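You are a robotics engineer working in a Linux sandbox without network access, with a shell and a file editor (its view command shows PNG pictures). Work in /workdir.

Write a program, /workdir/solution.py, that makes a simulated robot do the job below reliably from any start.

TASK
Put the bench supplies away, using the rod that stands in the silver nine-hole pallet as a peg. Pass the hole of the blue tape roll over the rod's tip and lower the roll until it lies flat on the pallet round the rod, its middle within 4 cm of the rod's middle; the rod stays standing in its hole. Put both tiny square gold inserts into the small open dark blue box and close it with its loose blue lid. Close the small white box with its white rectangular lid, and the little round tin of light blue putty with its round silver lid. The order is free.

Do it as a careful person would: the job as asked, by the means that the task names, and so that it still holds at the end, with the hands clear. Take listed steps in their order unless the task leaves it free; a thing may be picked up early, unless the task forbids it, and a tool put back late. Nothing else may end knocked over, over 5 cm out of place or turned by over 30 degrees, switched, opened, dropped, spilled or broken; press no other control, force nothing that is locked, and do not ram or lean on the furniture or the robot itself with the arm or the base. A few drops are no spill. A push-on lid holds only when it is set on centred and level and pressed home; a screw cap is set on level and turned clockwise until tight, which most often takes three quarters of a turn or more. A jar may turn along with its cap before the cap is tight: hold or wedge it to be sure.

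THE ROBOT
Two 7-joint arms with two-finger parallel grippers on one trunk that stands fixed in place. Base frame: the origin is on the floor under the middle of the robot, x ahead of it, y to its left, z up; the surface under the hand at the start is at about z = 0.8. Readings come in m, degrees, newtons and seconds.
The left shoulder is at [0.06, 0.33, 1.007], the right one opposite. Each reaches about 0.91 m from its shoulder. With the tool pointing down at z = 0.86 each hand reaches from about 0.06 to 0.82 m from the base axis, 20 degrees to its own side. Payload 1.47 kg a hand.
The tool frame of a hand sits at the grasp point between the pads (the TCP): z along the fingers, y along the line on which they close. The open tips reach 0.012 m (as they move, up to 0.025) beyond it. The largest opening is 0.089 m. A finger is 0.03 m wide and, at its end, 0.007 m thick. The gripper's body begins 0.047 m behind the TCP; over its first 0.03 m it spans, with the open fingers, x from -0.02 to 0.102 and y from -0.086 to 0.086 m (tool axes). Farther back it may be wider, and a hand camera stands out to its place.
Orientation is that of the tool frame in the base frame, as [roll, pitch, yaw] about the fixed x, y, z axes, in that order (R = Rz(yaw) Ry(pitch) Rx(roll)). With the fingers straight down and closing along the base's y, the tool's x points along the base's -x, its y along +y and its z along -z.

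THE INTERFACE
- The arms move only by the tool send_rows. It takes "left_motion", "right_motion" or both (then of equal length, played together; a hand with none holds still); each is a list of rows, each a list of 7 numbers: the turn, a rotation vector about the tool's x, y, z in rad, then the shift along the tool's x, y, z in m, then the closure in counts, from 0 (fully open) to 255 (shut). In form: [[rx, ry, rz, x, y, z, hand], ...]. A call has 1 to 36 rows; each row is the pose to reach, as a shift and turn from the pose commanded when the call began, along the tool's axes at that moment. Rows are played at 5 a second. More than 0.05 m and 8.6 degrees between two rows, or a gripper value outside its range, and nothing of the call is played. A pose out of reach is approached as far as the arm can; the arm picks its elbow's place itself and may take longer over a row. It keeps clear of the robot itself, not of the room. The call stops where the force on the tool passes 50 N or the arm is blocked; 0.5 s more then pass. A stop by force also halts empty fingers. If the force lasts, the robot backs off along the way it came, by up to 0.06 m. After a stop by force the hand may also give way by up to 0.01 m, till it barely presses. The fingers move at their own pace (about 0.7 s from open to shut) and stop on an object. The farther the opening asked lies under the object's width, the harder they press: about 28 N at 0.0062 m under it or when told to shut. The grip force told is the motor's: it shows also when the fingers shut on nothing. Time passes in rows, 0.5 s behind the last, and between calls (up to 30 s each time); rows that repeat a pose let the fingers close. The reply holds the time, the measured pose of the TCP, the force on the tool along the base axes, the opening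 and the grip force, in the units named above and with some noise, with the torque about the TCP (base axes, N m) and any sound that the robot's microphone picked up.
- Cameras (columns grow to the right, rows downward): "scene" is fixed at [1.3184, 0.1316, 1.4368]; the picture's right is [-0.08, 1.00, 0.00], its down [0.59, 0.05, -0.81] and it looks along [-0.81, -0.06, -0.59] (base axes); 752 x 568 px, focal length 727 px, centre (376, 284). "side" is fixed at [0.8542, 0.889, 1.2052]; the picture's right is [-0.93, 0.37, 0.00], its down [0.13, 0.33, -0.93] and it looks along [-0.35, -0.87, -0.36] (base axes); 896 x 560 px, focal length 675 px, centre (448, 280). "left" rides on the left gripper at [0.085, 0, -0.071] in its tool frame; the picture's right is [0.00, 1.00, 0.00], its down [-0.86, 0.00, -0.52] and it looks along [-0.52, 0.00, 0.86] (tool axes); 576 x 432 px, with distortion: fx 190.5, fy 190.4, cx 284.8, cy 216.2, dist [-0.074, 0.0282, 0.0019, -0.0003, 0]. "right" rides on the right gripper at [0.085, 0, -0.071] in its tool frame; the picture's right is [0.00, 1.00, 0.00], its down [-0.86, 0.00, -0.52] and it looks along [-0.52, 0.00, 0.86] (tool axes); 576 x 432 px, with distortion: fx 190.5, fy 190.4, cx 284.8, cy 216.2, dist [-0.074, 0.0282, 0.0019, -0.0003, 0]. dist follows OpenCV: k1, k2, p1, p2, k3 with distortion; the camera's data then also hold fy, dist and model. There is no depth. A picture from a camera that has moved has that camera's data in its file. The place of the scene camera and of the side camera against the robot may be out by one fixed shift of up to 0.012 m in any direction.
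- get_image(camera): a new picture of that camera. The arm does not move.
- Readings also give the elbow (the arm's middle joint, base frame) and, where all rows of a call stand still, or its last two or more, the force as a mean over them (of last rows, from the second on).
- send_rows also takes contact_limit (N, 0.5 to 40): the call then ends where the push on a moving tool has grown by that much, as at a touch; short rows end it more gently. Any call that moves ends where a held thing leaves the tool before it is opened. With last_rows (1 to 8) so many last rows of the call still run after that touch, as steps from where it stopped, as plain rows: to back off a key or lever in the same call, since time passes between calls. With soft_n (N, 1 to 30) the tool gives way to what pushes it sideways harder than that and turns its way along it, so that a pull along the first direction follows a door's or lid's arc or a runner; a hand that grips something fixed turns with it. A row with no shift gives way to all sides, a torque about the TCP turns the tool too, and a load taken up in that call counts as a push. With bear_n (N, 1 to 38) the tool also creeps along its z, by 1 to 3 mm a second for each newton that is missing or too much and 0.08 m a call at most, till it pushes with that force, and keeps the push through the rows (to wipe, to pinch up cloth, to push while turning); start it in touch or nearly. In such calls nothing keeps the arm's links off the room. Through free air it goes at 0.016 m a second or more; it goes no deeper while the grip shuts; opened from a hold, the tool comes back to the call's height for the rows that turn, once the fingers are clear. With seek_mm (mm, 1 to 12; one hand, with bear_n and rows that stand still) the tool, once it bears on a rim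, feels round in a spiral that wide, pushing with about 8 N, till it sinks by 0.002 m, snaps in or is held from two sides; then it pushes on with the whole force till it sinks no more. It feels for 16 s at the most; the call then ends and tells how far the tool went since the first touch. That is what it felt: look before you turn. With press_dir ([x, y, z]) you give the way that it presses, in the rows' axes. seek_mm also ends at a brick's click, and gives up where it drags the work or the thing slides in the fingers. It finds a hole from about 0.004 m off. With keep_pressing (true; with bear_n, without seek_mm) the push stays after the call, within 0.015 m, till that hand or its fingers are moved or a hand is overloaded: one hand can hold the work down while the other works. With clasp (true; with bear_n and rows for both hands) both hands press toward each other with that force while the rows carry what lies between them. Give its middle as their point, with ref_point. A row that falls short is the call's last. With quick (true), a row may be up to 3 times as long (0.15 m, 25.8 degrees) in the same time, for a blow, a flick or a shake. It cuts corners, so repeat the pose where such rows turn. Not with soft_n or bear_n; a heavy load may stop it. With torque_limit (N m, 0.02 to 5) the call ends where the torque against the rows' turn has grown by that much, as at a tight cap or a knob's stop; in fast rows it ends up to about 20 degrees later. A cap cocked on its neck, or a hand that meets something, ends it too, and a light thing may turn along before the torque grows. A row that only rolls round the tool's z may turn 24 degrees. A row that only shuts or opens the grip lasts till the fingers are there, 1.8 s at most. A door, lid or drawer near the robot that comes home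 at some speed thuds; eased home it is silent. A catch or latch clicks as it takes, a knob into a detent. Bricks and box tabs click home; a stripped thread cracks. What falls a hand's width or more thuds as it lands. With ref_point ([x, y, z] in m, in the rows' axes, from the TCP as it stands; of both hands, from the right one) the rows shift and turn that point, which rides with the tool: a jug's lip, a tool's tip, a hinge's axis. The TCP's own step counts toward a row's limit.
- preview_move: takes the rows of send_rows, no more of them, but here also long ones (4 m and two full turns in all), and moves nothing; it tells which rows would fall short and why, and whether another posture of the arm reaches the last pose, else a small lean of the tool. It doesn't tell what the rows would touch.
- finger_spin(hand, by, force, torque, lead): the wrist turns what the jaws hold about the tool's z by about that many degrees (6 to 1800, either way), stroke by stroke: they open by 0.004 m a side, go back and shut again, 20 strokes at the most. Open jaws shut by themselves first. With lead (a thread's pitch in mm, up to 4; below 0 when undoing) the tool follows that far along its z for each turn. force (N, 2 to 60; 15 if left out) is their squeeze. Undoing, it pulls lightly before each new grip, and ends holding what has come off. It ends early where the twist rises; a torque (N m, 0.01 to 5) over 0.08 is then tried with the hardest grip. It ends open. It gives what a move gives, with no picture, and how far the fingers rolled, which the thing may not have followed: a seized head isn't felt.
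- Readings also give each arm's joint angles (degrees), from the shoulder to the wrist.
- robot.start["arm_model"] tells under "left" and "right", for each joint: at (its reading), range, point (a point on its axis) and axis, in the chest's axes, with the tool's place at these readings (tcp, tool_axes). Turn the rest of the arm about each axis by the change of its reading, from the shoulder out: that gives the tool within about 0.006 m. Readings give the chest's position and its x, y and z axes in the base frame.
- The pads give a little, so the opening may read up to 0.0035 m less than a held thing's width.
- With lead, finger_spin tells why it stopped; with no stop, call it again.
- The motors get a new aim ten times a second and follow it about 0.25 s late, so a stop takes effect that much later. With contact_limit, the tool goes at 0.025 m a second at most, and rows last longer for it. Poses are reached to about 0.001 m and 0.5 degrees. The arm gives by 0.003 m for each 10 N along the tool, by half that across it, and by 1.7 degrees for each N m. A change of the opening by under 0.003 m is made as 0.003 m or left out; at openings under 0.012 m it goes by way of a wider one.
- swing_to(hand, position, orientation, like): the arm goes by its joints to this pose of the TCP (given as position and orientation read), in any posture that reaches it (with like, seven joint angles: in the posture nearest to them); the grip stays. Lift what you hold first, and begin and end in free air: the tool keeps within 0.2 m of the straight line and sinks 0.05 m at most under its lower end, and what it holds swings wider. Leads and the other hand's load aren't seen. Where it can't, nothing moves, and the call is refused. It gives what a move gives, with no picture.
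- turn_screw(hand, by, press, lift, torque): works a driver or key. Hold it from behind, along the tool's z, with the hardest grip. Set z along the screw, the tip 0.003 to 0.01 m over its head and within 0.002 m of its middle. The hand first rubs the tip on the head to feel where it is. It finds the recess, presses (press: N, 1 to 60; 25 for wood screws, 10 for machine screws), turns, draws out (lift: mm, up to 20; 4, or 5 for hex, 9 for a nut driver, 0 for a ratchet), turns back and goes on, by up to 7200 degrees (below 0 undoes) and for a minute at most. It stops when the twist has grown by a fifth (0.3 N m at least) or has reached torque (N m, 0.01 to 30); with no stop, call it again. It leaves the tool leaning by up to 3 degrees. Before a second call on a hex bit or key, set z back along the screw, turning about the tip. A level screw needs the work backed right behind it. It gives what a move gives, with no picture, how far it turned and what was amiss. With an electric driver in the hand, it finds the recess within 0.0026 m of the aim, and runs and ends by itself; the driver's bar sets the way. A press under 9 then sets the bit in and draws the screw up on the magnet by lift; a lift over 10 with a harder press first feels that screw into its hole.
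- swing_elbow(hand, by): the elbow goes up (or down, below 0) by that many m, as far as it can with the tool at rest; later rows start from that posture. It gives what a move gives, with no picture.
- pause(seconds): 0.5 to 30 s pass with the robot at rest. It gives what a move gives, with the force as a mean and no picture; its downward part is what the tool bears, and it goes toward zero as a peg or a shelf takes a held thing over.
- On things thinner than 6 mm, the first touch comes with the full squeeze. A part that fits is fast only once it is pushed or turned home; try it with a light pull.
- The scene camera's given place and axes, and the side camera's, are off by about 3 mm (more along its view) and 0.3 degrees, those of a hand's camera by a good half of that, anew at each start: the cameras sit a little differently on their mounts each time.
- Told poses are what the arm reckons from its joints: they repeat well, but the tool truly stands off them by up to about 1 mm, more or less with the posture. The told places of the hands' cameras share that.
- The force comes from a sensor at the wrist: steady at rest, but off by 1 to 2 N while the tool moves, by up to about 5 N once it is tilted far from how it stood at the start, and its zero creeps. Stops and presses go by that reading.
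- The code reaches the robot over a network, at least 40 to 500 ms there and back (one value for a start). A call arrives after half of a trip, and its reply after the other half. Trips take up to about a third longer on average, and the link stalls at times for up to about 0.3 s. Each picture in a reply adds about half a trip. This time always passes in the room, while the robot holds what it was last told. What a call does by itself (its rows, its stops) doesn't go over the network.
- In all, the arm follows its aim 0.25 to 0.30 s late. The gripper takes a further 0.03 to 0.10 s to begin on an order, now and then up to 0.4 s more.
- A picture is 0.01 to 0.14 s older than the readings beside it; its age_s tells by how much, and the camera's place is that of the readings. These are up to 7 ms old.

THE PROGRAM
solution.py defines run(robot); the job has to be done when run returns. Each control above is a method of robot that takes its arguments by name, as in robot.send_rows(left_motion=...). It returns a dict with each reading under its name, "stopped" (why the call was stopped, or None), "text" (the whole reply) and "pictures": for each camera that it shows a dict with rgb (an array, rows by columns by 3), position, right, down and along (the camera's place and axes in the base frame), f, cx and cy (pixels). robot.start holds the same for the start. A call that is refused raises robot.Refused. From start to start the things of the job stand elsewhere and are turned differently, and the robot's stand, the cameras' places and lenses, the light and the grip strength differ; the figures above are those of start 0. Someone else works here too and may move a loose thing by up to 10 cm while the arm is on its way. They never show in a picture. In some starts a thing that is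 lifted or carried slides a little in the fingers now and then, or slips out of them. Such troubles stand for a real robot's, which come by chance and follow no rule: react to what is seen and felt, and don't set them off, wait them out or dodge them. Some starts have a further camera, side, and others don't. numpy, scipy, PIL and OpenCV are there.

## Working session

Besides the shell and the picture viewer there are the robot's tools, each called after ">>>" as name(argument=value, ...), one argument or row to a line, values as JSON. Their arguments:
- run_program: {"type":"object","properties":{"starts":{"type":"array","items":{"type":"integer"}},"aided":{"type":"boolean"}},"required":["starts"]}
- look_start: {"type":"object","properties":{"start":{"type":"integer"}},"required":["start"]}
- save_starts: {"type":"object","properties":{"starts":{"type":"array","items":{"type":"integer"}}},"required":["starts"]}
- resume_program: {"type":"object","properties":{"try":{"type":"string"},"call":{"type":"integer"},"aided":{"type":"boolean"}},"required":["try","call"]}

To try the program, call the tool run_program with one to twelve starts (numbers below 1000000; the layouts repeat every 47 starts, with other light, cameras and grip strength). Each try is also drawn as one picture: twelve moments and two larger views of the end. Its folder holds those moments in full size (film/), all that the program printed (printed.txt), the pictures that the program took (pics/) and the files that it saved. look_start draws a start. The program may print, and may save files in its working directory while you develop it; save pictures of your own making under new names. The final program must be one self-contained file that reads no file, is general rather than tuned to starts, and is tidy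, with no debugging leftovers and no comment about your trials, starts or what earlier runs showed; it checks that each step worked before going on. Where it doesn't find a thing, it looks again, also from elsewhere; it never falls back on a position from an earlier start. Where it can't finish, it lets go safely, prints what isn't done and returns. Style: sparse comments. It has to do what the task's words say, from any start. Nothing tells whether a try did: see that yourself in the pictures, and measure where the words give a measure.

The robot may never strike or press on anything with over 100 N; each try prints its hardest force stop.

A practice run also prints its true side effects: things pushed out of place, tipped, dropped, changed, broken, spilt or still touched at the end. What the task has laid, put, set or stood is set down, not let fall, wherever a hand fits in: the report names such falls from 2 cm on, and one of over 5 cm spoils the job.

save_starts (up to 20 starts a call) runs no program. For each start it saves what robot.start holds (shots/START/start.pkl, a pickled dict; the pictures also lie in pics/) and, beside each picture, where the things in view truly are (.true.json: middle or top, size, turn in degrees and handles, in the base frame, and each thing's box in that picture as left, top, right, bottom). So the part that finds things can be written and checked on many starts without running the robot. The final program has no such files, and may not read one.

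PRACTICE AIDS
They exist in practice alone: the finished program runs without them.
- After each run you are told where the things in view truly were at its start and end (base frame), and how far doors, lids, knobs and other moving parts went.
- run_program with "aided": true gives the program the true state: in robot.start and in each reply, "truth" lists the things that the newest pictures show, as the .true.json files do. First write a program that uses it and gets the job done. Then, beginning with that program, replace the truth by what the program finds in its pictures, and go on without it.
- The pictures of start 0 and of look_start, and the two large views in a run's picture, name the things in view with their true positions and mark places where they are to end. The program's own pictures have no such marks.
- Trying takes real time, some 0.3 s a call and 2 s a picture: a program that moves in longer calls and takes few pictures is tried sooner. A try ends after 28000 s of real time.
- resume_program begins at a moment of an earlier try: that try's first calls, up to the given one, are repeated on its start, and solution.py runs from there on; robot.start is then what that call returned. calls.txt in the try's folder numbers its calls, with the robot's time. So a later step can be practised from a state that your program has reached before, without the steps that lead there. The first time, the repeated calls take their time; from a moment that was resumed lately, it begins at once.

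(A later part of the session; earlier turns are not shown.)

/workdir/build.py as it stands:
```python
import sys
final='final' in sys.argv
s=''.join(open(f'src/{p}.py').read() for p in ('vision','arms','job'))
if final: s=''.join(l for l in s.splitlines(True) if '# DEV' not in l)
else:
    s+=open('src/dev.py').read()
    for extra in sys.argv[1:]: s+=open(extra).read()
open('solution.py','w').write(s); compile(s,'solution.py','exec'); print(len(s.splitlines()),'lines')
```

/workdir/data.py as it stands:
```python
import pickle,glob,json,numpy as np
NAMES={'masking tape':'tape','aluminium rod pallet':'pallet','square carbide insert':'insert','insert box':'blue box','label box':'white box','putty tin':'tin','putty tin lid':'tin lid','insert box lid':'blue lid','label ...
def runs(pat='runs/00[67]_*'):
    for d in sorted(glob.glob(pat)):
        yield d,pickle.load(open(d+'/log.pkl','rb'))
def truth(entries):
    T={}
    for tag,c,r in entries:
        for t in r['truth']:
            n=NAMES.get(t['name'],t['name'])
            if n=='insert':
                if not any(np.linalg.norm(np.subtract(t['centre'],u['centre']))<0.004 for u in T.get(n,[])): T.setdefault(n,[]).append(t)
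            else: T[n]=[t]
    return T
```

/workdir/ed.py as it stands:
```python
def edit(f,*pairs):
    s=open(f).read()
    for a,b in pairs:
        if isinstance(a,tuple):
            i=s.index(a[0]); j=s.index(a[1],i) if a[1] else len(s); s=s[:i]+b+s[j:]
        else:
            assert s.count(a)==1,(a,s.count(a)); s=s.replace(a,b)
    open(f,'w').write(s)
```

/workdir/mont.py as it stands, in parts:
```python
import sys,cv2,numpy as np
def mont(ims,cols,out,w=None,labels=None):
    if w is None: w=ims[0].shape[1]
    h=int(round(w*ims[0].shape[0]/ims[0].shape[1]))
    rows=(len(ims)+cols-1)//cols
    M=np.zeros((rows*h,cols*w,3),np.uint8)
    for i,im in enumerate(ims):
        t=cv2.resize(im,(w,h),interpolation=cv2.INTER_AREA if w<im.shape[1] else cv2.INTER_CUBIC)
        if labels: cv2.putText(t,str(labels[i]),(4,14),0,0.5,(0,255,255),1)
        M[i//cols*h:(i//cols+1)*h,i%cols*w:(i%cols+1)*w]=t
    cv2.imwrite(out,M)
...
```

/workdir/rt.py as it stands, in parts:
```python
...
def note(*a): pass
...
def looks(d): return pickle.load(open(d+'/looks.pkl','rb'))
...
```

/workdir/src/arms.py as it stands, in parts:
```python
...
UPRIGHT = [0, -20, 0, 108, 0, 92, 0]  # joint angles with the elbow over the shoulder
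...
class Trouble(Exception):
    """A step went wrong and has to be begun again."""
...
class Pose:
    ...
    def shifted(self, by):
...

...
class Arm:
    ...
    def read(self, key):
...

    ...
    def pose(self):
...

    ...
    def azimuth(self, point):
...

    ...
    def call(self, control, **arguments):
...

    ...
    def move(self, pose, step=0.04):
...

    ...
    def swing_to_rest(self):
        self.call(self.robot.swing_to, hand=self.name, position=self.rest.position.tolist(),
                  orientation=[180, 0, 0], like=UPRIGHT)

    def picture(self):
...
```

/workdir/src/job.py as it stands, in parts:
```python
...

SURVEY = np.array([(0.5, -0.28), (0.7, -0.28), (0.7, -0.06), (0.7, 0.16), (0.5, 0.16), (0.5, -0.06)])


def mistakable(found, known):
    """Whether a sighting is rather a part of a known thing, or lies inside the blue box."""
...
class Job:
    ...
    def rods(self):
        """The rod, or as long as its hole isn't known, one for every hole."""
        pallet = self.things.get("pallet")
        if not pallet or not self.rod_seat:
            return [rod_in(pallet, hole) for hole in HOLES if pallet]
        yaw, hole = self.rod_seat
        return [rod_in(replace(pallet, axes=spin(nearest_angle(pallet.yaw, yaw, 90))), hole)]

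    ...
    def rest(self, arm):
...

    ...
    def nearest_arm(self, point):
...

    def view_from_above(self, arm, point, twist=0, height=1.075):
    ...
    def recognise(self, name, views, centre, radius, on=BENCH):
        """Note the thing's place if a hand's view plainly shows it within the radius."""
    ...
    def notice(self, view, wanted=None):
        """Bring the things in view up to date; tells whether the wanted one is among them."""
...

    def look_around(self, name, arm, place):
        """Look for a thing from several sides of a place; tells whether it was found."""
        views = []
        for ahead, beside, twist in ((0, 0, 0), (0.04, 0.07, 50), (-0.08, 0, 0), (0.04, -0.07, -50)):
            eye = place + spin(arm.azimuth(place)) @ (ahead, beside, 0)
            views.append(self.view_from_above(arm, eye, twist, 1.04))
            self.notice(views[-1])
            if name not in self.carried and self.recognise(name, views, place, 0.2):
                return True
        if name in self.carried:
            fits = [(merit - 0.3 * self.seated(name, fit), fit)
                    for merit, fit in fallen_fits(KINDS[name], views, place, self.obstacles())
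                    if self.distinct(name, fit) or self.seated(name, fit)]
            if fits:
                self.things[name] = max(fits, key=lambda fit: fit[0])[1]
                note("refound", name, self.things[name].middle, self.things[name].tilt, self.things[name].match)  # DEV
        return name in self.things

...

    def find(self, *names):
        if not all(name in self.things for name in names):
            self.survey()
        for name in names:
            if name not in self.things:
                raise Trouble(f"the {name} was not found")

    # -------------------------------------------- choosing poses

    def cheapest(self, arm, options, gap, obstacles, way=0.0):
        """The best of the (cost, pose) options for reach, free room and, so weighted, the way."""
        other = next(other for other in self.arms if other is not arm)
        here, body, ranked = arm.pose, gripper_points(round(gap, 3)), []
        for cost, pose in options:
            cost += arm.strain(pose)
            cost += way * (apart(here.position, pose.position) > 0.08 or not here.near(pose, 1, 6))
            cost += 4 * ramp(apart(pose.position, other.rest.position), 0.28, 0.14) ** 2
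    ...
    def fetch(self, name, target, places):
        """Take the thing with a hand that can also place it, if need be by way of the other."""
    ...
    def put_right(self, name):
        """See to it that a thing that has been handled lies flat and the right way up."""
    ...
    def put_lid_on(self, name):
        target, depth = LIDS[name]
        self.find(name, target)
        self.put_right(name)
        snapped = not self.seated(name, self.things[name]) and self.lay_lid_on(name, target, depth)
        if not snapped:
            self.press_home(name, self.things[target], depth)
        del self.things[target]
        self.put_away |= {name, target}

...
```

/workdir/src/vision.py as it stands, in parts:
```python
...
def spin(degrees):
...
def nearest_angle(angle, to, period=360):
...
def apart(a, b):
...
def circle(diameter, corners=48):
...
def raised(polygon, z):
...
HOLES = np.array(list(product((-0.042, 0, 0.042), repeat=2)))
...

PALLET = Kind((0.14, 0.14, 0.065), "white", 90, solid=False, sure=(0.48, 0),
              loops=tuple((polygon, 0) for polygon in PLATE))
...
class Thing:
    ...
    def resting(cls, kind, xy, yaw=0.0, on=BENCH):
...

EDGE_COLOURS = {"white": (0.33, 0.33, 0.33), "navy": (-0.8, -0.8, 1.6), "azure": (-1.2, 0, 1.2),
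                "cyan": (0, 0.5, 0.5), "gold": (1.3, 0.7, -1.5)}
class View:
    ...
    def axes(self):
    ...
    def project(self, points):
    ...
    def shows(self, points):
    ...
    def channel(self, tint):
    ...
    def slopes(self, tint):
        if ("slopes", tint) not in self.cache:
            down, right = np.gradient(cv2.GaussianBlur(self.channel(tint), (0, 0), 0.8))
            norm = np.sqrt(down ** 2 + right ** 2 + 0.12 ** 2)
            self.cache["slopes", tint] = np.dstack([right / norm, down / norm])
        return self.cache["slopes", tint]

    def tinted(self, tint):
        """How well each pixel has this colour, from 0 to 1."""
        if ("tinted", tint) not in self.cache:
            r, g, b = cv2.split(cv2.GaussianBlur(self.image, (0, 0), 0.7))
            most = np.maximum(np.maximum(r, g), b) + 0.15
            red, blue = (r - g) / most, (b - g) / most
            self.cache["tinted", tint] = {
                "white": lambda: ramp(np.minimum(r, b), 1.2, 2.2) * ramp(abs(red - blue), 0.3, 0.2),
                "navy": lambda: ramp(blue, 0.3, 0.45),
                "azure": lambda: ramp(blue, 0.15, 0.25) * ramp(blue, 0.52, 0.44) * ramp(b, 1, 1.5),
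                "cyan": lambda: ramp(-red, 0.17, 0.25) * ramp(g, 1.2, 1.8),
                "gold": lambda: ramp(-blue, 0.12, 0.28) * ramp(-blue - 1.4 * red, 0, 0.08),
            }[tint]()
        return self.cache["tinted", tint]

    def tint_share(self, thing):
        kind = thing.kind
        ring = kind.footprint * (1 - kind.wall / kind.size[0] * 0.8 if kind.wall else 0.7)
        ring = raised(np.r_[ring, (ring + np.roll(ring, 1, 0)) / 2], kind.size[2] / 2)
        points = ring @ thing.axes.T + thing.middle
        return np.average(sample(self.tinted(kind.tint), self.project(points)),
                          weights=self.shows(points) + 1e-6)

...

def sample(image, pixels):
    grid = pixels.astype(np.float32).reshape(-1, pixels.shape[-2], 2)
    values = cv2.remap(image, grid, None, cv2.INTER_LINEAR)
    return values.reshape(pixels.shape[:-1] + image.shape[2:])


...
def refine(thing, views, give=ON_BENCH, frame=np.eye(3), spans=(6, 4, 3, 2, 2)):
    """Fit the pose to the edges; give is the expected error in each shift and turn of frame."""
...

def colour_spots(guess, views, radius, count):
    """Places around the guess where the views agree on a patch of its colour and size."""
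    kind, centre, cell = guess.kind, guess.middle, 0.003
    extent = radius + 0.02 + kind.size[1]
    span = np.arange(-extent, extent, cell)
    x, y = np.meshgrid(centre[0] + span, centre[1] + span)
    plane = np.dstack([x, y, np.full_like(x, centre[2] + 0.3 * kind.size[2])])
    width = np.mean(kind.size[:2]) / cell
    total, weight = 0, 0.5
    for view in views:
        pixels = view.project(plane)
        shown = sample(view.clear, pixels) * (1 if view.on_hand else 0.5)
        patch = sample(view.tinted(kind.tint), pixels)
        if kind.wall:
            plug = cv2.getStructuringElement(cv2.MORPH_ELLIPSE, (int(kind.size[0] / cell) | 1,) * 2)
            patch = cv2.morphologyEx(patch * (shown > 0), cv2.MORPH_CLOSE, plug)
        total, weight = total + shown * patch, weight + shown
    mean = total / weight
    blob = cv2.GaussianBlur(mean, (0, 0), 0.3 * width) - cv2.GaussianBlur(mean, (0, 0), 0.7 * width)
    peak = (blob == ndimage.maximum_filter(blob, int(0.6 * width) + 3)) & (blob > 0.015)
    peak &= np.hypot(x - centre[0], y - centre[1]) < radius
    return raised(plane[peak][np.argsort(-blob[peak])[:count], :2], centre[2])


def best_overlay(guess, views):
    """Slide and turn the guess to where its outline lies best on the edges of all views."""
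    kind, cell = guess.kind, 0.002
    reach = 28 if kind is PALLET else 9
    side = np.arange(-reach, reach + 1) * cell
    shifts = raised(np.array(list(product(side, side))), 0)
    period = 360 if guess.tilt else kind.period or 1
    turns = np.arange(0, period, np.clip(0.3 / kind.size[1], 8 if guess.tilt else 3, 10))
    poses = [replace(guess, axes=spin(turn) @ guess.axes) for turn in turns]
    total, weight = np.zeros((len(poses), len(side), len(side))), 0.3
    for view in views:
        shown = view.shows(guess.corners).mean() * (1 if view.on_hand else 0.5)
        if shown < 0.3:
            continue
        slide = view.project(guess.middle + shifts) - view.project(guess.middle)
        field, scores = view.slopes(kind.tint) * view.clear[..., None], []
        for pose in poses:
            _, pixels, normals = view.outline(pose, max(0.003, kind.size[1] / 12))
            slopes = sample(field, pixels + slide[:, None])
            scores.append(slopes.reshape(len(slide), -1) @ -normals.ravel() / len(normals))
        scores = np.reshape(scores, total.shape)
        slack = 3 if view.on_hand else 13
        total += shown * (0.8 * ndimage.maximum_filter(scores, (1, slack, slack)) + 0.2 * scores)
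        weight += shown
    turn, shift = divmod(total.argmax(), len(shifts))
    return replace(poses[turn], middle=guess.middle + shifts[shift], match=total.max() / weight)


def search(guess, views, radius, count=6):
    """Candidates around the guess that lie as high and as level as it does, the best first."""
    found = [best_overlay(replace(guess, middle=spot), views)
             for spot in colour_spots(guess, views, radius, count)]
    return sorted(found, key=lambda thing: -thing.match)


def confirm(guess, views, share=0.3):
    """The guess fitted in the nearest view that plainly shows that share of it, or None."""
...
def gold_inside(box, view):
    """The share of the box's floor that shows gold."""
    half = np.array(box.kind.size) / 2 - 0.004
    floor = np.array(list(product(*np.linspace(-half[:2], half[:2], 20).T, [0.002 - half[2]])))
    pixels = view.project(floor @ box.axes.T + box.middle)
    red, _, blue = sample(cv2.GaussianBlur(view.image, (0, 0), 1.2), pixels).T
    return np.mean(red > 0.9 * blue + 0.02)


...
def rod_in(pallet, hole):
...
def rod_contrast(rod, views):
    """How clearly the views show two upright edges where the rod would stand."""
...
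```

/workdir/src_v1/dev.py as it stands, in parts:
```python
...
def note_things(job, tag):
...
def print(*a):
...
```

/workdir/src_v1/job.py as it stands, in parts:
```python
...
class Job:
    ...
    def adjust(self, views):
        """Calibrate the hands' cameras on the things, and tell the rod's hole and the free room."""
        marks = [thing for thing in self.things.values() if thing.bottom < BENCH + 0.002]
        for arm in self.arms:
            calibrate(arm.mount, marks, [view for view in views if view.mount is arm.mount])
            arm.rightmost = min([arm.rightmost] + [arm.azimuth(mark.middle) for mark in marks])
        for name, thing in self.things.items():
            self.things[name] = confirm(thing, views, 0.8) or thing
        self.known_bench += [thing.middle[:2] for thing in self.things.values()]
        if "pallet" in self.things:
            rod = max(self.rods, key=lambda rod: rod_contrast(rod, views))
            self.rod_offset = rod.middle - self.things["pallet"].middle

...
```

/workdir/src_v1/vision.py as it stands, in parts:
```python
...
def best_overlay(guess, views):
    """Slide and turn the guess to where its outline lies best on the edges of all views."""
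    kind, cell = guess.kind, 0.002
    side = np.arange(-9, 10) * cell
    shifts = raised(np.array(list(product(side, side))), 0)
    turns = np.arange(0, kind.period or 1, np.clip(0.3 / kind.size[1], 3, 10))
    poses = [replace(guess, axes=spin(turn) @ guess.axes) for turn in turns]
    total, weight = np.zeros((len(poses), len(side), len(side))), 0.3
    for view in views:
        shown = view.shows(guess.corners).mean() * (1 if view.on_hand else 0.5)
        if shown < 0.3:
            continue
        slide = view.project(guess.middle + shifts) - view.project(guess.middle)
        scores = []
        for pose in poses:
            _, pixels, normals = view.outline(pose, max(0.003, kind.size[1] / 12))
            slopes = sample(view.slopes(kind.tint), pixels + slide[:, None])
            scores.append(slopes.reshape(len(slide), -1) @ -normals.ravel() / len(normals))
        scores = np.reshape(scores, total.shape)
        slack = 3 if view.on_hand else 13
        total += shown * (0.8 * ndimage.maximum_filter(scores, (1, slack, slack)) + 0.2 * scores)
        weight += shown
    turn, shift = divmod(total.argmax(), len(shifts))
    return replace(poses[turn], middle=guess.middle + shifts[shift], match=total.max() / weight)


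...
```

View /workdir/v/a.png

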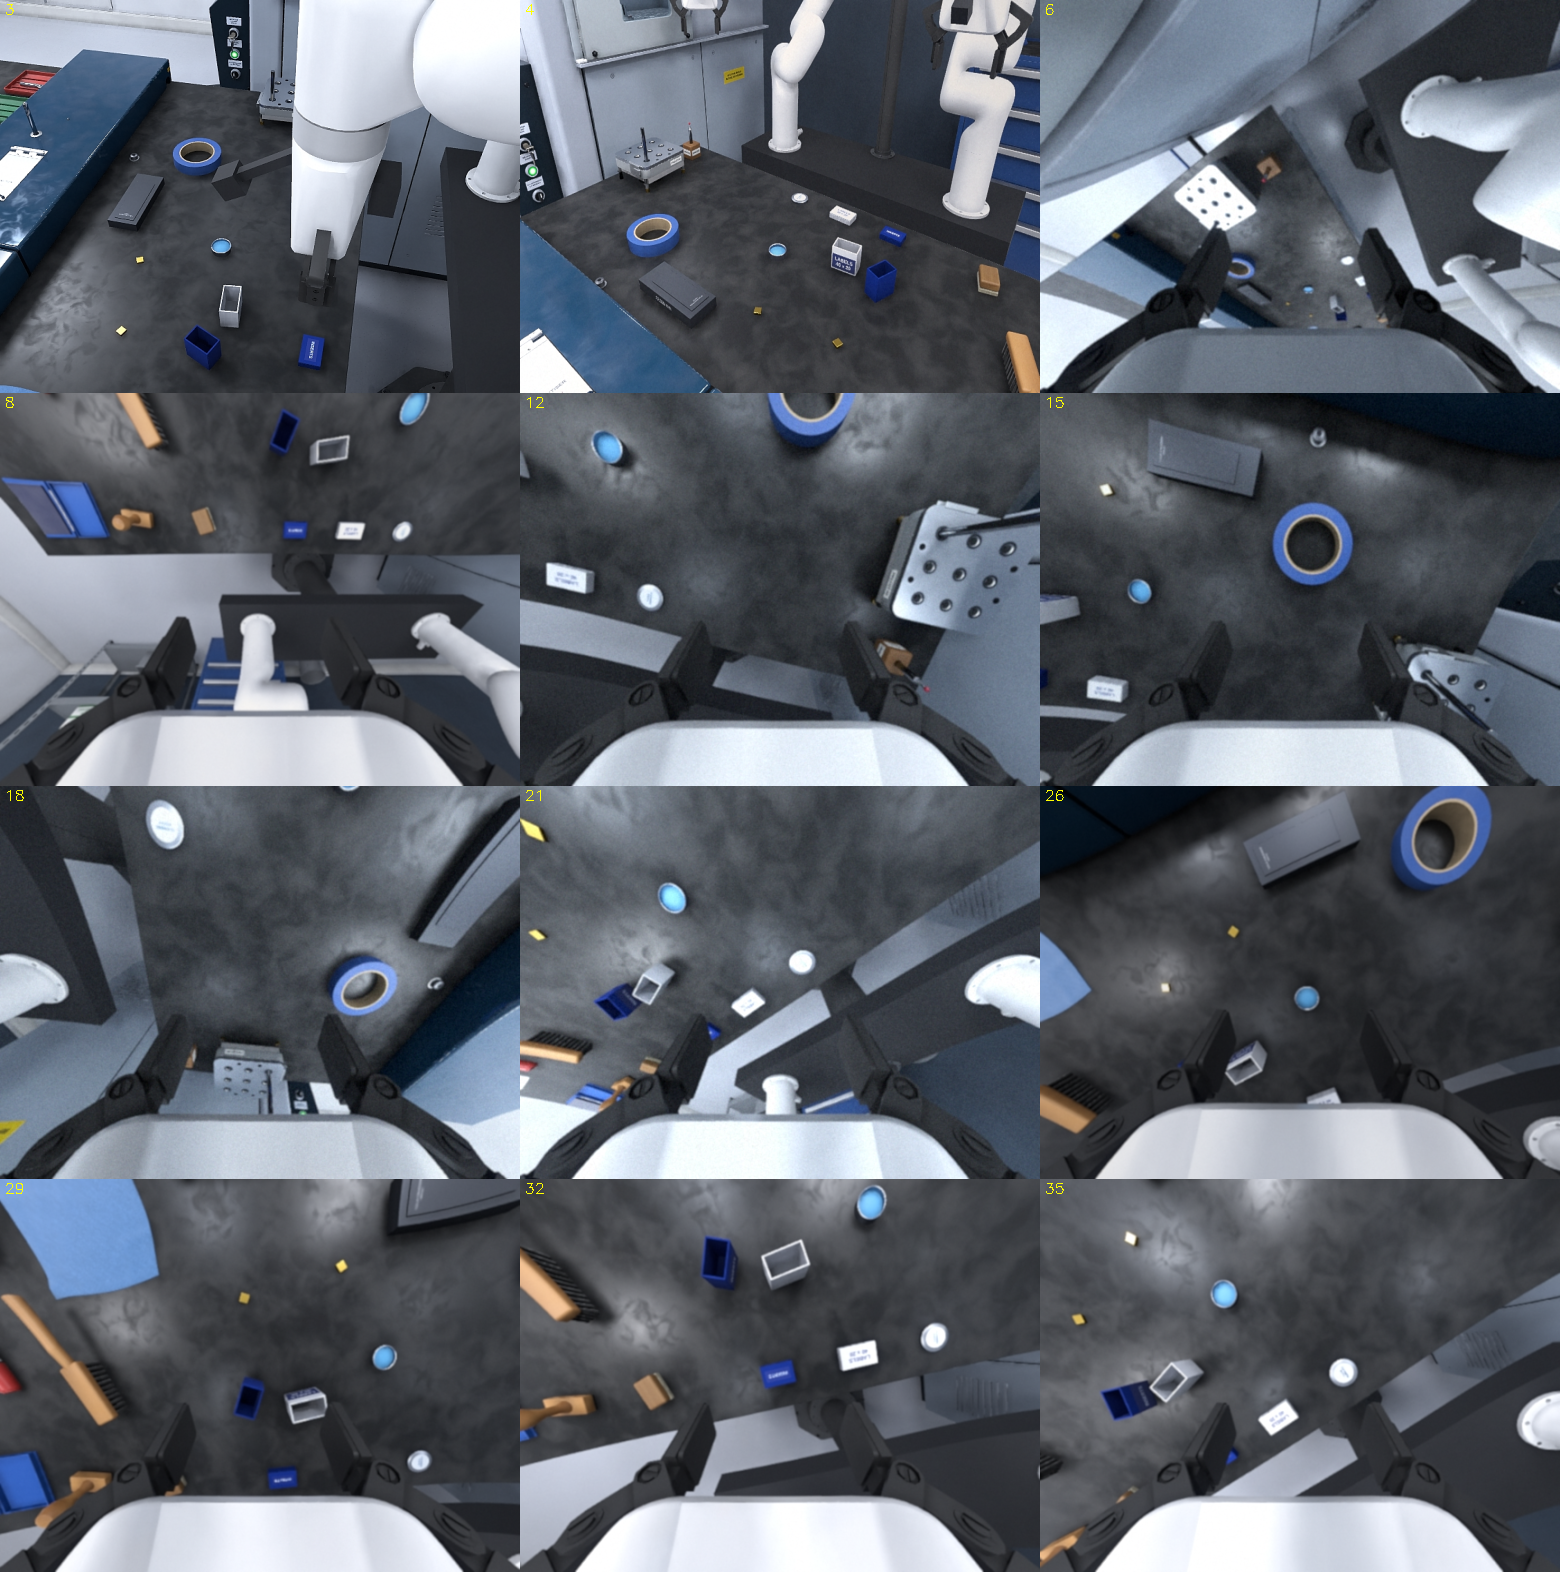

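```bash
cd /workdir && python3 - <<'E'
from ed import edit
edit('src/vision.py',
(("def colour_spots(","def best_overlay"),'''def colour_patches(kind, views, plane):
    """How well the views agree on a patch of the kind's colour and size, all over the plane."""
    width = np.mean(kind.size[:2]) / CELL
    total, weight = 0, 0.5
    for view in views:
        pixels = view.project(plane)
        shown = sample(view.clear, pixels) * (1 if view.on_hand else 0.5)
        patch = sample(view.tinted(kind.tint), pixels)
        if kind.wall:
            plug = cv2.getStructuringElement(cv2.MORPH_ELLIPSE, (int(kind.size[0] / CELL) | 1,) * 2)
            patch = cv2.morphologyEx(patch * (shown > 0), cv2.MORPH_CLOSE, plug)
        total, weight = total + shown * patch, weight + shown
    return blur(total / weight, 0.3 * width) - blur(total / weight, 0.7 * width)


def hole_patterns(views, plane):
    """How well the views show the pallet's nine dark holes, all over the plane."""
    total = 0
    for view in views:
        pixels = view.project(plane)
        light = np.log(sample(view.channel("white"), pixels) + 0.3)
        dark = np.clip(8 * (blur(light, 3.5) - blur(light, 1.6)), -1, 1) * sample(view.clear, pixels)
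        best = 0
        for turn in range(0, 90, 6):
            holes = np.round(HOLES @ spin(turn)[:2, :2] / CELL).astype(int)
            best = np.maximum(best, sum(np.roll(dark, hole, (0, 1)) for hole in holes) / len(holes))
        total = total + blur(best ** 4, 1)
    return np.sqrt(total)


def likely_spots(guess, views, radius, count):
    kind, centre = guess.kind, guess.middle
    extent = radius + 0.02 + kind.size[1]
    x, y = np.meshgrid(*(centre[:2, None] + np.arange(-extent, extent, CELL)))
    height = guess.top if kind is PALLET else centre[2] + 0.3 * kind.size[2]
    plane = np.dstack([x, y, np.full_like(x, height)])
    merit = hole_patterns(views, plane) if kind is PALLET else colour_patches(kind, views, plane)
    peak = merit == ndimage.maximum_filter(merit, int(0.3 * sum(kind.size[:2]) / CELL) + 3)
    peak &= (merit > 0.015) & (np.hypot(x - centre[0], y - centre[1]) < radius)
    _M[:] = np.sort(merit[peak])[::-1][:count]  # DEV
    return raised(plane[peak][np.argsort(-merit[peak])[:count], :2], centre[2])


'''),
("colour_spots(guess, views, radius, count)]","likely_spots(guess, views, radius, count)]"),
('''    reach = 28 if kind is PALLET else 9
    side = np.arange(-reach, reach + 1) * cell
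''','''    side = np.arange(-9, 10) * cell
'''),
('''def sample(image, pixels):''','''def blur(image, sigma):
    return cv2.GaussianBlur(image, (0, 0), sigma)


def sample(image, pixels):'''),
("cv2.GaussianBlur(self.channel(tint), (0, 0), 0.8)","blur(self.channel(tint), 0.8)"),
("cv2.GaussianBlur(self.image, (0, 0), 0.7)","blur(self.image, 0.7)"),
("cv2.GaussianBlur(view.image, (0, 0), 1.2)","blur(view.image, 1.2)"),
('''EDGE_COLOURS = {''','''CELL = 0.003
_M = []  # DEV
EDGE_COLOURS = {'''),
('''    def tint_share(self, thing):
        kind = thing.kind
''','''    def hole_share(self, pallet):
        """The share of the holes in view that are darker than the plate all round them."""
        rings = HOLES[:, None] + np.r_[circle(0.009, 8), circle(0.028, 8)]
        points = raised(rings.reshape(-1, 2), PALLET.size[2] / 2) @ pallet.axes.T + pallet.middle
        light = sample(self.channel("white"), self.project(points)).reshape(-1, 2, 8)
        darker = light[:, 0].mean(1) < 0.85 * np.percentile(light[:, 1], 30, axis=1)
        return np.average(darker, weights=self.shows(points).reshape(-1, 16).min(1) + 1e-6)

    def tint_share(self, thing):
        kind = thing.kind
'''))
E
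python3 build.py; cat > reg2.py <<'E'
from rt import *
import time
cv2.setNumThreads(1)
seen=set()
for d in sorted(glob.glob('runs/0*_start*'),reverse=True):
    k=int(d.split('start')[1])
    if k in seen or not os.path.exists(d+'/looks.pkl') or k%2!=int(sys.argv[1]): continue
    try:
        L=looks(d); n=int([l for l in open(d+'/notes.txt') if 'survey' in l or 'MISSING' in l][0].split()[0]); L=[x for x in L if x[0]<=n]
    except Exception: continue
    T={t['name']:t for x in L for t in x[2].get('truth') or []}
    if 'carbide rod blank' not in T: continue
    seen.add(k); t0=time.time()
    V=[view(d,*x) for x in L]
    V=[v for v,x in zip(V,L) if not(v.on_hand and x[2][x[1]+'_position'][2]>1.1)]
    c=T['aluminium rod pallet']['centre']
    centre=np.mean([v.eye for v in V if v.on_hand],0)
    S=likely_spots(Thing.resting(PALLET,centre),V,0.7,3); t1=time.time()-t0; M=list(_M)
    G=[best_overlay(Thing.resting(PALLET,s),V) for s in S]; C=[confirm(g,V,0.8) for g in G]
    p=C[0] or G[0]
    hs=lambda p:[round(v.hole_share(refine(p,[v])),1) for v in V if v.on_hand and apart(v.eye,p.middle)<0.33 and v.shows(p.corners).mean()>0.4]
    R=sorted(((rod_contrast(rod_in(p,h),V),apart(rod_in(p,h).middle,T['carbide rod blank']['centre'])) for h in HOLES),reverse=True)
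    print(k,'%.0fmm %.2f/%.2f'%(1000*apart(S[0],c),M[0],M[1]),*['%.2f'%f.match if f else '-' for f in C],'holes',*hs(p),'|',*hs(G[1]),'rod %.2f/%.2f %.0f'%(R[0][0],R[1][0],1000*R[0][1]),'%.0fs'%t1,flush=True)
E
export OMP_NUM_THREADS=1 OPENBLAS_NUM_THREADS=1; (python3 reg2.py 0 > /tmp/r0 2>&1 & python3 reg2.py 1 > /tmp/r1 2>&1; wait); cat /tmp/r0 /tmp/r1
```

```text
1646 lines
Traceback (most recent call last):
  File "/workdir/reg2.py", line 18, in <module>
    S=likely_spots(Thing.resting(PALLET,centre),V,0.7,3); t1=time.time()-t0; M=list(_M)
                                                                                    ^^
NameError: name '_M' is not defined
Traceback (most recent call last):
  File "/workdir/reg2.py", line 18, in <module>
    S=likely_spots(Thing.resting(PALLET,centre),V,0.7,3); t1=time.time()-t0; M=list(_M)
                                                                                    ^^
NameError: name '_M' is not defined
```

```bash
cd /workdir && sed -i 's/^import time/import time\nfrom rt import _M/' reg2.py; export OMP_NUM_THREADS=1 OPENBLAS_NUM_THREADS=1; (python3 reg2.py 0 > /tmp/r0 2>&1 & python3 reg2.py 1 > /tmp/r1 2>&1; wait); cat /tmp/r0 /tmp/r1
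```

```text
52 5mm 2.00/0.68 0.76 - - holes 1.0 1.0 1.0 1.0 1.0 1.0 | 0.0 0.1 0.0 0.1 0.1 rod 0.72/0.20 1 1s
50 40mm 1.28/0.83 0.50 - - holes 0.7 0.6 0.8 1.0 | 0.0 0.0 0.0 0.0 0.0 0.0 0.3 rod 0.21/0.12 89 1s
48 7mm 0.99/0.75 0.83 - - holes 1.0 1.0 | 0.1 0.0 0.0 0.3 0.1 0.1 0.5 0.0 rod 0.80/0.09 3 1s
10 48mm 1.43/0.60 - - - holes 0.7 0.5 0.5 | 0.4 0.0 0.0 0.0 0.0 rod 0.11/0.11 119 1s
30 39mm 1.60/0.85 - - - holes 0.7 0.5 | 0.2 0.0 0.0 0.2 0.3 0.2 rod 0.22/0.21 58 1s
24 1mm 1.42/0.67 0.73 - - holes 1.0 1.0 1.0 | rod 0.72/0.17 3 1s
26 6mm 1.09/0.88 0.79 - - holes 1.0 1.0 1.0 1.0 | 0.3 0.0 0.0 0.0 rod 0.57/0.29 3 2s
18 12mm 2.00/0.68 0.84 - - holes 1.0 1.0 1.0 1.0 1.0 | 0.0 0.0 0.0 0.0 0.0 rod 0.65/0.14 1 1s
8 6mm 1.33/0.61 0.76 - - holes 1.0 1.0 1.0 1.0 | 0.0 0.0 0.0 0.0 0.0 rod 0.71/0.22 3 1s
66 5mm 2.19/0.82 0.78 - - holes 1.0 1.0 0.3 1.0 1.0 | 0.1 0.0 0.0 0.1 0.0 0.0 rod 0.69/0.13 4 1s
20 3mm 1.79/0.86 0.80 - - holes 1.0 1.0 1.0 | 0.2 0.2 0.3 0.1 0.1 rod 0.88/0.30 1 1s
12 47mm 1.31/0.69 - - - holes 0.6 0.7 | 0.0 0.0 0.0 0.0 0.0 rod 0.19/0.13 41 1s
22 40mm 1.44/0.60 0.73 - - holes 0.6 0.6 | 0.0 0.0 0.0 0.0 0.1 0.0 rod 0.17/0.11 84 1s
16 46mm 1.56/1.36 - - - holes 0.7 0.7 0.5 1.0 | 0.8 0.6 0.5 0.8 rod 0.16/0.13 43 1s
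62 38mm 1.02/0.68 - - - holes 0.9 | 0.0 0.0 0.0 0.0 0.0 rod 0.55/0.25 5 1s
58 2mm 1.60/0.71 0.76 - - holes 1.0 0.9 1.0 | 0.2 rod 0.80/0.25 3 1s
4 10mm 1.42/0.84 0.56 - - holes 1.0 1.0 | 0.0 0.0 0.0 0.1 0.0 rod 0.52/0.25 4 1s
2 8mm 1.62/0.58 0.78 - - holes 1.0 1.0 1.0 1.0 | 0.0 0.1 0.0 0.0 0.0 0.1 0.0 rod 0.70/0.14 5 1s
14 4mm 1.56/0.71 0.79 - - holes 1.0 1.0 1.0 | rod 0.61/0.18 4 1s
6 55mm 1.56/0.57 - - - holes 0.4 0.5 0.4 0.4 | 0.0 0.0 0.0 0.0 0.0 0.0 0.1 0.1 0.0 rod 0.12/0.09 56 1s
0 5mm 1.99/0.63 0.78 - - holes 1.0 0.8 1.0 1.0 1.0 1.0 1.0 | 0.0 rod 0.88/0.26 1 1s
53 56mm 1.47/0.81 - - - holes 0.4 0.4 0.3 0.3 | 0.1 0.2 0.3 0.1 0.3 0.2 0.0 rod 0.12/0.12 135 1s
51 5mm 1.31/0.76 0.55 - - holes 1.0 1.0 | 0.0 0.0 0.0 0.1 0.0 rod 0.76/0.20 4 2s
49 5mm 1.61/0.58 0.76 - - holes 1.0 1.0 1.0 1.0 | 0.3 rod 0.86/0.15 2 1s
47 5mm 2.23/0.83 0.69 - - holes 1.0 1.0 1.0 1.0 1.0 1.0 1.0 | 0.0 0.0 0.0 0.0 0.1 0.0 0.1 0.1 rod 0.88/0.31 2 1s
15 3mm 1.01/0.84 0.81 - - holes 1.0 | rod 0.70/0.22 3 1s
25 7mm 2.21/0.70 0.73 - - holes 1.0 1.0 1.0 1.0 1.0 1.0 | 0.0 0.0 0.0 1.0 0.2 0.0 0.0 0.3 0.0 rod 0.73/0.22 3 2s
21 44mm 2.03/0.82 0.74 - - holes 0.9 0.7 0.3 0.7 0.7 | 0.0 0.1 0.0 0.0 0.0 0.0 rod 0.18/0.13 38 2s
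9 6mm 2.21/1.01 0.75 - - holes 1.0 1.0 1.0 1.0 1.0 1.0 1.0 | 0.2 0.0 0.0 0.0 0.0 0.0 rod 0.66/0.21 3 1s
27 8mm 1.96/0.60 0.70 - - holes 1.0 1.0 1.0 1.0 1.0 | 0.0 0.1 0.0 0.0 0.0 rod 0.78/0.21 2 1s
19 5mm 2.23/0.80 0.78 - - holes 1.0 1.0 0.3 1.0 1.0 | 0.0 0.0 0.0 0.1 0.0 0.0 rod 0.66/0.13 2 1s
13 8mm 1.43/0.79 0.80 - - holes 1.0 1.0 0.9 0.7 | 0.0 rod 0.43/0.17 5 1s
7 4mm 1.90/0.70 0.73 - - holes 1.0 1.0 1.0 1.0 | 0.0 0.0 0.0 0.0 0.0 rod 0.87/0.11 1 1s
5 7mm 2.21/0.88 0.78 - - holes 1.0 1.0 1.0 1.0 1.0 1.0 | 0.3 0.1 0.0 0.4 rod 0.66/0.17 1 1s
17 5mm 1.54/0.87 0.81 - - holes 1.0 1.0 1.0 1.0 1.0 | 0.0 0.1 0.1 0.0 0.1 0.0 0.1 0.2 rod 0.72/0.18 2 1s
11 4mm 1.43/0.74 0.82 - - holes 1.0 0.9 0.8 | 0.0 rod 0.78/0.29 2 1s
23 42mm 1.75/0.80 - - - holes 0.7 0.7 0.4 0.7 0.6 0.5 0.3 0.7 | rod 0.21/0.20 60 1s
1 5mm 1.16/0.98 0.70 - - holes 1.0 1.0 | 0.4 0.2 0.0 0.2 rod 0.63/0.38 1 1s
3 42mm 1.10/0.98 - - - holes 0.7 0.7 0.8 1.0 | 0.6 0.4 0.2 0.3 rod 0.11/0.11 133 1s
```

```bash
cd /workdir && python3 - <<'E'
from ed import edit
edit('src/vision.py',
('''        dark = np.clip(8 * (blur(light, 3.5) - blur(light, 1.6)), -1, 1) * sample(view.clear, pixels)
''','''        dips = cv2.morphologyEx(light, cv2.MORPH_BLACKHAT, disc(0.027))
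        dark = np.clip(8 * (blur(dips, 1.6) - blur(dips, 3.5)), -1, 1) * sample(view.clear, pixels)
'''),
('''            plug = cv2.getStructuringElement(cv2.MORPH_ELLIPSE, (int(kind.size[0] / CELL) | 1,) * 2)
            patch = cv2.morphologyEx(patch * (shown > 0), cv2.MORPH_CLOSE, plug)
''','''            patch = cv2.morphologyEx(patch * (shown > 0), cv2.MORPH_CLOSE, disc(kind.size[0]))
'''),
('''def sample(image, pixels):''','''def disc(diameter):
    return cv2.getStructuringElement(cv2.MORPH_ELLIPSE, (int(diameter / CELL) | 1,) * 2)


def sample(image, pixels):'''))
E
python3 build.py; sed -i "s/'holes',\*hs(p),'|',\*hs(G\[1\])/'holes',min(hs(p)),'|',max(hs(G[1]),default=0)/" reg2.py; export OMP_NUM_THREADS=1 OPENBLAS_NUM_THREADS=1; (python3 reg2.py 0 > /tmp/r0 2>&1 & python3 reg2.py 1 > /tmp/r1 2>&1; wait); cat /tmp/r0 /tmp/r1 | sed 's/holes //; s/ [0-9]s$//; s/0\././g' | paste - - 
```

```text
1650 lines
52 5mm 2.04/.43 .76 - - 1.0 | .0 rod .72/.20 1	50 10mm 1.24/.45 .72 - - 1.0 | 0 rod .70/.25 2
48 7mm 1.02/.30 .83 - - 1.0 | 1.0 rod .80/.09 3	10 8mm 1.48/.29 .78 - - 1.0 | 0 rod .46/.16 3
30 7mm 1.72/.33 .75 - - 1.0 | 0 rod .80/.23 2	24 1mm 1.45/.23 .73 - - 1.0 | .0 rod .72/.17 3
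26 4mm 1.14/.37 .79 - - 1.0 | .1 rod .57/.29 3	18 12mm 2.06/.42 .84 - - 1.0 | .1 rod .65/.14 1
8 6mm 1.44/.48 .76 - - 1.0 | .0 rod .71/.22 3	66 5mm 2.21/.40 .78 - - .3 | .1 rod .69/.13 4
20 3mm 1.80/.21 .80 - - 1.0 | 0 rod .88/.30 1	12 6mm 1.37/.42 .75 - - 1.0 | 0 rod .88/.22 3
22 7mm 1.16/.41 .62 - - 1.0 | .0 rod .94/.34 3	16 8mm 1.40/.38 .76 - - 1.0 | 0 rod .85/.35 1
62 4mm 1.03/.39 .78 - - 1.0 | .2 rod .47/.19 4	58 2mm 1.63/.30 .76 - - .9 | .1 rod .80/.25 3
4 10mm 1.42/.33 .56 - - 1.0 | 0 rod .52/.25 4	2 8mm 1.65/.32 .78 - - 1.0 | .1 rod .70/.14 5
14 4mm 1.62/.38 .79 - - 1.0 | 0 rod .61/.18 4	6 4mm 1.54/.30 .72 - - 1.0 | .1 rod .90/.14 0
0 5mm 2.08/.26 .78 - - .8 | 0 rod .88/.26 1	53 6mm 1.49/.27 .77 - - 1.0 | .1 rod .92/.15 2
51 5mm 1.31/.39 .55 - - 1.0 | 0 rod .76/.20 4	49 5mm 1.63/.39 .76 - - 1.0 | .0 rod .86/.15 2
47 5mm 2.37/.29 .69 - - 1.0 | 0 rod .88/.31 2	15 3mm 1.07/.67 .81 - - 1.0 | .3 rod .70/.22 3
25 7mm 2.29/.32 .73 - - 1.0 | .1 rod .73/.22 3	21 4mm 2.09/.40 .66 - - .9 | .2 rod .67/.18 3
9 6mm 2.24/.32 .75 - - 1.0 | .3 rod .66/.21 3	27 8mm 1.97/.39 .70 - - 1.0 | 0 rod .78/.21 2
19 5mm 2.25/.37 .78 - - .3 | .5 rod .66/.13 2	13 8mm 1.49/.43 .80 - - .7 | .1 rod .43/.17 5
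7 4mm 1.99/.37 .73 - - 1.0 | 0 rod .87/.11 1	5 7mm 2.28/.24 .78 - - 1.0 | .2 rod .66/.17 1
17 5mm 1.61/.26 .81 - - 1.0 | 1.0 rod .72/.18 2	11 4mm 1.44/.37 .82 - - .8 | .5 rod .78/.29 2
23 3mm 1.81/.36 .80 - - .9 | 0 rod .80/.41 1	1 5mm 1.19/.44 .70 - - 1.0 | 0 rod .63/.38 1
3 7mm 1.04/.43 .66 - - 1.0 | 0 rod .40/.14 3	
```

```bash
cd /workdir && python3 - <<'E'
from ed import edit
edit('src/vision.py',
('''        """The share of the holes in view that are darker than the plate all round them."""
''','''        """The share of the holes that are hidden, or darker than the plate round them."""
'''),
("        return np.average(darker, weights=self.shows(points).reshape(-1, 16).min(1) + 1e-6)\n",
 "        return np.mean(darker | (self.shows(points).reshape(-1, 16).min(1) < 1))\n"),
('''        kind = thing.kind
        ring =''','''        kind = thing.kind
        if kind is PALLET:
            return self.hole_share(thing)
        ring ='''),
("sure=(0.48, 0),","sure=(0.42, 0.72),"),
)
edit('src/arms.py',
('''        self.call(self.robot.swing_to, hand=self.name, position=self.rest.position.tolist(),
                  orientation=[180, 0, 0], like=UPRIGHT)
''','''        """The hand is turned only inside the shoulder, where its camera has room to swing."""
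        outboard = self.side * (self.pose.position - self.rest.position)[1]
        if outboard > 0 and abs(self.pose.heading) > 90:
            self.move(self.pose.shifted([0.05, -self.side * (outboard + 0.04), 0]))
        if self.call(self.robot.swing_to, hand=self.name, position=self.rest.position.tolist(),
                     orientation=[180, 0, 0], like=UPRIGHT)["stopped"]:
            raise Trouble(f"the {self.name} arm was stopped")
'''))
edit('src/job.py',
('''        pallet = self.things.get("pallet")
        if pallet and not self.rod_seat:
            hole = max(HOLES, key=lambda hole: rod_contrast(rod_in(pallet, hole), views))
            self.rod_seat = pallet.yaw, hole
''','''        if "pallet" in self.things:
            self.rod_seat = rod_seat(self.things["pallet"], views)
'''),
(("    def look_around(","        if name in self.carried:\n            fits"),'''    def views_around(self, arm, place):
        """Look at a place from one side after another; gives the views so far each time."""
        views = []
        for ahead, beside, twist in AROUND:
            eye = place + spin(arm.azimuth(place)) @ (ahead, beside, 0)
            views.append(self.view_from_above(arm, eye, twist, 1.04))
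            self.notice(views[-1])
            yield views

    def look_around(self, name, arm, place):
        """Tells whether the thing was found near the place."""
        for views in self.views_around(arm, place):
            if name not in self.carried and self.recognise(name, views, place, 0.2):
                return True
'''),
('''    # -------------------------------------------- choosing poses
''','''    def find_rod(self):
        place = self.things["pallet"].middle
        for views in self.views_around(self.nearest_arm(place), place):
            self.rod_seat = rod_seat(self.things["pallet"], views)
            if self.rod_seat and len(views) > 1:
                note_things(self, "rod")  # DEV
                return
        del self.things["pallet"]
        raise Trouble("the rod is not to be seen")

    # -------------------------------------------- choosing poses
'''),
('''        self.put_right(name)
        arm = self.fetch(name, "pallet", places)''','''        self.put_right(name)
        self.find_rod()
        arm = self.fetch(name, "pallet", places)'''),
('''SURVEY = np.array([(0.5, -0.28), (0.7, -0.28), (0.7, -0.06), (0.7, 0.16), (0.5, 0.16), (0.5, -0.06)])
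''','''SURVEY = np.array([(0.5, -0.28), (0.7, -0.28), (0.7, -0.06),
                   (0.7, 0.16), (0.5, 0.16), (0.5, -0.06)])
AROUND = ((0, 0, 0), (0.04, 0.07, 50), (-0.08, 0, 0), (0.04, -0.07, -50))  # ahead, beside, twist
'''))
s=open('src/vision.py').read()
s+='''

def rod_seat(pallet, views):
    """The pallet's turn and the hole that the rod stands in, if the views show that plainly."""
    contrasts = [rod_contrast(rod_in(pallet, hole), views) for hole in HOLES]
    second, first = sorted(contrasts)[-2:]
    note("   contrast", first, second)  # DEV
    return (pallet.yaw, HOLES[np.argmax(contrasts)]) if first > max(0.33, 1.6 * second) else None
'''
open('src/vision.py','w').write(s)
E
python3 build.py; sed -n '/DONE second/,/DONE blue/p' runs/021_start48/notes.txt | cut -c1-190;  sed -n '/DONE second/,/DONE blue/p' runs/021_start52/notes.txt | cut -c1-190
```

```text
1681 lines
131 223.3 DONE second insert
134 227.3 grasp blue lid left [.4206 .2960 .8249 -.0544 .0000] .0510 [.0000 -.0000 .0189]
138 231.9    close 1.000 [.0001 -.0000 -.0002] False
139 234.9    touch .0006
141 237.6    gap .0508 mount [.0011 -.0022 -.0019 -.0000 .0015 -.0018]
144 241.5    refit 1.000 False -> 1.000 [-.0005 -.0005 .0040] [-.0000 .2139 .0000]
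144 241.5 place blue box [.4968 .1475 .8759 15.9 -.2139] held [-.0006 -.0005 .0229] 1.000
144 241.5    err load [-.0001 -.0002 -.0012] box [-.0000 -.0002 .0005] tilt 1 .5951
147 246.6 lid sunk .0010
148 263.9   >> send_rows {'bear_n': 14, 'seek_mm': 3}  {'the left went': [-0.0005, -0.0007, -0.0003]}
149 264.7 lid sunk .0013
149 264.7 lid sunk .0013
154 269.3 place blue box [.4947 .1462 .8759 15.6 -.2347] held [-.0007 -.0005 .0229] 1.000
154 269.3    err load [-.0006 -.0001 -.0009] box [.0008 .0003 .0005] tilt 0 .1059
157 274.2 lid sunk .0009
158 291.5   >> send_rows {'bear_n': 14, 'seek_mm': 3}  {'the left went': [-0.0028, 0.0004, -0.0009]}
159 292.3 lid sunk .0021
159 292.3 lid sunk .0021
166 298.1 place blue box [.4906 .1460 .8760 15.5 -.2475] held [-.0008 -.0006 .0230] 1.000
166 298.1    err load [-.0003 .0001 -.0011] box [.0006 .0001 .0005] tilt 0 .2485
169 303.3 lid sunk .0013
170 320.5   >> send_rows {'bear_n': 14, 'seek_mm': 3}  {'the left went': [0.0006, -0.0018, -0.0002]}
171 321.3 lid sunk .0015
171 321.3 lid sunk .0015
175 325.1 place blue box [.4880 .1466 .8760 16.2 -.2410] held [-.0008 -.0005 .0230] 1.000
175 325.1    err load [-.0003 -.0001 -.0014] box [.0002 .0007 .0005] tilt 0 .2042
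178 330.2 lid sunk .0011
179 347.4   >> send_rows {'bear_n': 14, 'seek_mm': 3}  {'the left went': [-0.0028, -0.0031, -0.0027]}
180 348.2 lid sunk .0043
187 357.1 DONE blue lid
125 219.1 DONE second insert
128 222.9 grasp blue lid left [.4198 .3303 .8249 .1642 .0000] .0510 [.0000 -.0000 .0189]
132 227.9    close 1.000 [.0002 .0001 -.0001] False
133 231.3    touch .0005
135 234.6    gap .0504 mount [.0007 .0000 .0001 .0013 -.0025 -.0002]
138 238.5 place blue box [.5181 .1915 .8720 -8.8 -.1067] held [.0004 .0003 .0190] 1.000
138 238.5    err load [.0002 .0002 -.0003] box [-.0006 .0001 .0005] tilt 0 .3643
141 243.6 lid sunk -.0001
142 260.9   >> send_rows {'bear_n': 14, 'seek_mm': 3}  {'the left went': [-0.0007, 0.0021, -0.0009]}
143 261.8 lid sunk .0006
143 261.8 lid sunk .0006
150 268.4 place blue box [.5150 .1925 .8723 -10.2 -.2944] held [.0002 .0004 .0193] 1.000
150 268.4    err load [.0002 -.0001 -.0003] box [.0000 .0001 .0005] tilt 0 .2944
153 273.7 lid sunk .0005
154 280.1   >> send_rows {'bear_n': 14, 'seek_mm': 3} d bears again, or is held from two sides {'the left went': [-0.0029, -0.0016, -0.0095]}
157 283.4 DONE blue lid
```

```bash
cd /workdir && cat > lids.py <<'E'
import glob,re,collections,sys
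C=collections.defaultdict(collections.Counter)
for d in sorted(glob.glob('runs/%s_start*/notes.txt'%sys.argv[1])):
    cur=collections.defaultdict(str); t=None
    for l in open(d):
        m=re.search(r'place (white box|blue box|putty tin)',l)
        if m: t=m[1]; new=True
        if 'lid sunk' in l and new: cur[t]+='p'; new=False
        if 'seek_mm' in l: cur[t]+='s'
        if 'press home' in l: cur[t]+='H'
        if 'DONE' in l and 'lid' in l: C[t][cur[t]]+=1
for k,v in C.items(): print(k,dict(v))
E
python3 lids.py '0*'; ls exp; python3 - <<'E'
from rt import *
import re
N={'white box':'label box','blue box':'insert box'}; LN={'white box':'label box lid','blue box':'insert box lid'}
out={'white box':[],'blue box':[]}
for d in sorted(glob.glob('runs/0[12]*_start*')):
    if not os.path.exists(d+'/looks.pkl'): continue
    L=looks(d); lines=open(d+'/notes.txt').read().splitlines()
    for i,l in enumerate(lines):
        m=re.match(r' *(\d+) .*place (white box|blue box)',l)
        if m and any('lid sunk' in x for x in lines[i+1:i+3]):
            x=[x for x in L if x[0]<=int(m[1])][-1]; T={t['name']:t for t in x[2].get('truth') or []}
            if N[m[2]] in T and LN[m[2]] in T:
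                e=nearest_angle(T[LN[m[2]]]['yaw']-T[N[m[2]]]['yaw'],0,180)
                h=float(re.search(r'\[(.*?)\]',l)[1].split()[3]); e+=nearest_angle(h-x[2][x[1]+'_orientation'][2],0)
                seek=[x for x in lines[i+1:i+4] if 'seek_mm' in x]
                out[m[2]].append((round(e,1),'D' if not seek else 's' if ('bears' in seek[0] or 'snap' in seek[0]) else 'F'))
for k,v in out.items(): print(k,' '.join('%.1f%s'%x for x in sorted(v)))
E
```

```text
white box {'ps': 18, 'p': 23, 'psps': 1, 'psp': 2, 'pspsH': 1}
putty tin {'p': 18, 'ps': 27, 'pspH': 1}
blue box {'psp': 2, 'p': 16, 'ps': 19, 'psps': 2, '': 1, 'pspspsps': 1}
None {'': 8}
base.py
drops.py
e1.py
e2.py
e3.py
e4.py
flip.py
inject.py
late.py
lean.py
pos.py
tilt.py
vision_v1.py
white box -1.0F -0.5D -0.4D -0.4s -0.4s -0.3F -0.3s -0.2D -0.2D -0.2D -0.2s -0.2s -0.1D -0.1D -0.1D -0.1s -0.1s 0.0D 0.0D 0.0D 0.1D 0.1D 0.1D 0.1D 0.1F 0.1s 0.1s 0.1s 0.2D 0.2F 0.2s 0.2s 0.3D 0.3D 0.3F 0.3s 0.4D 0.4s 0.4s 0.5D 0.5s 0.6D 0.9D
blue box -1.3F -1.1s -0.9D -0.9D -0.9s -0.8D -0.8D -0.8F -0.7s -0.5F -0.5s -0.4D -0.3D -0.3F -0.3s -0.2D -0.2F -0.2F -0.2s -0.2s -0.1D -0.1D -0.1F -0.1s -0.1s 0.0D 0.0D 0.0F 0.1F 0.1F 0.1F 0.1s 0.1s 0.1s 0.1s 0.2D 0.2D 0.2s 0.3D 0.3D 0.3F 0.3s 0.3s 0.4D 0.4D 0.4s 0.5D 0.5s 0.6F 0.6F 0.6F 0.6s 0.6s 0.6s 0.8F
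```

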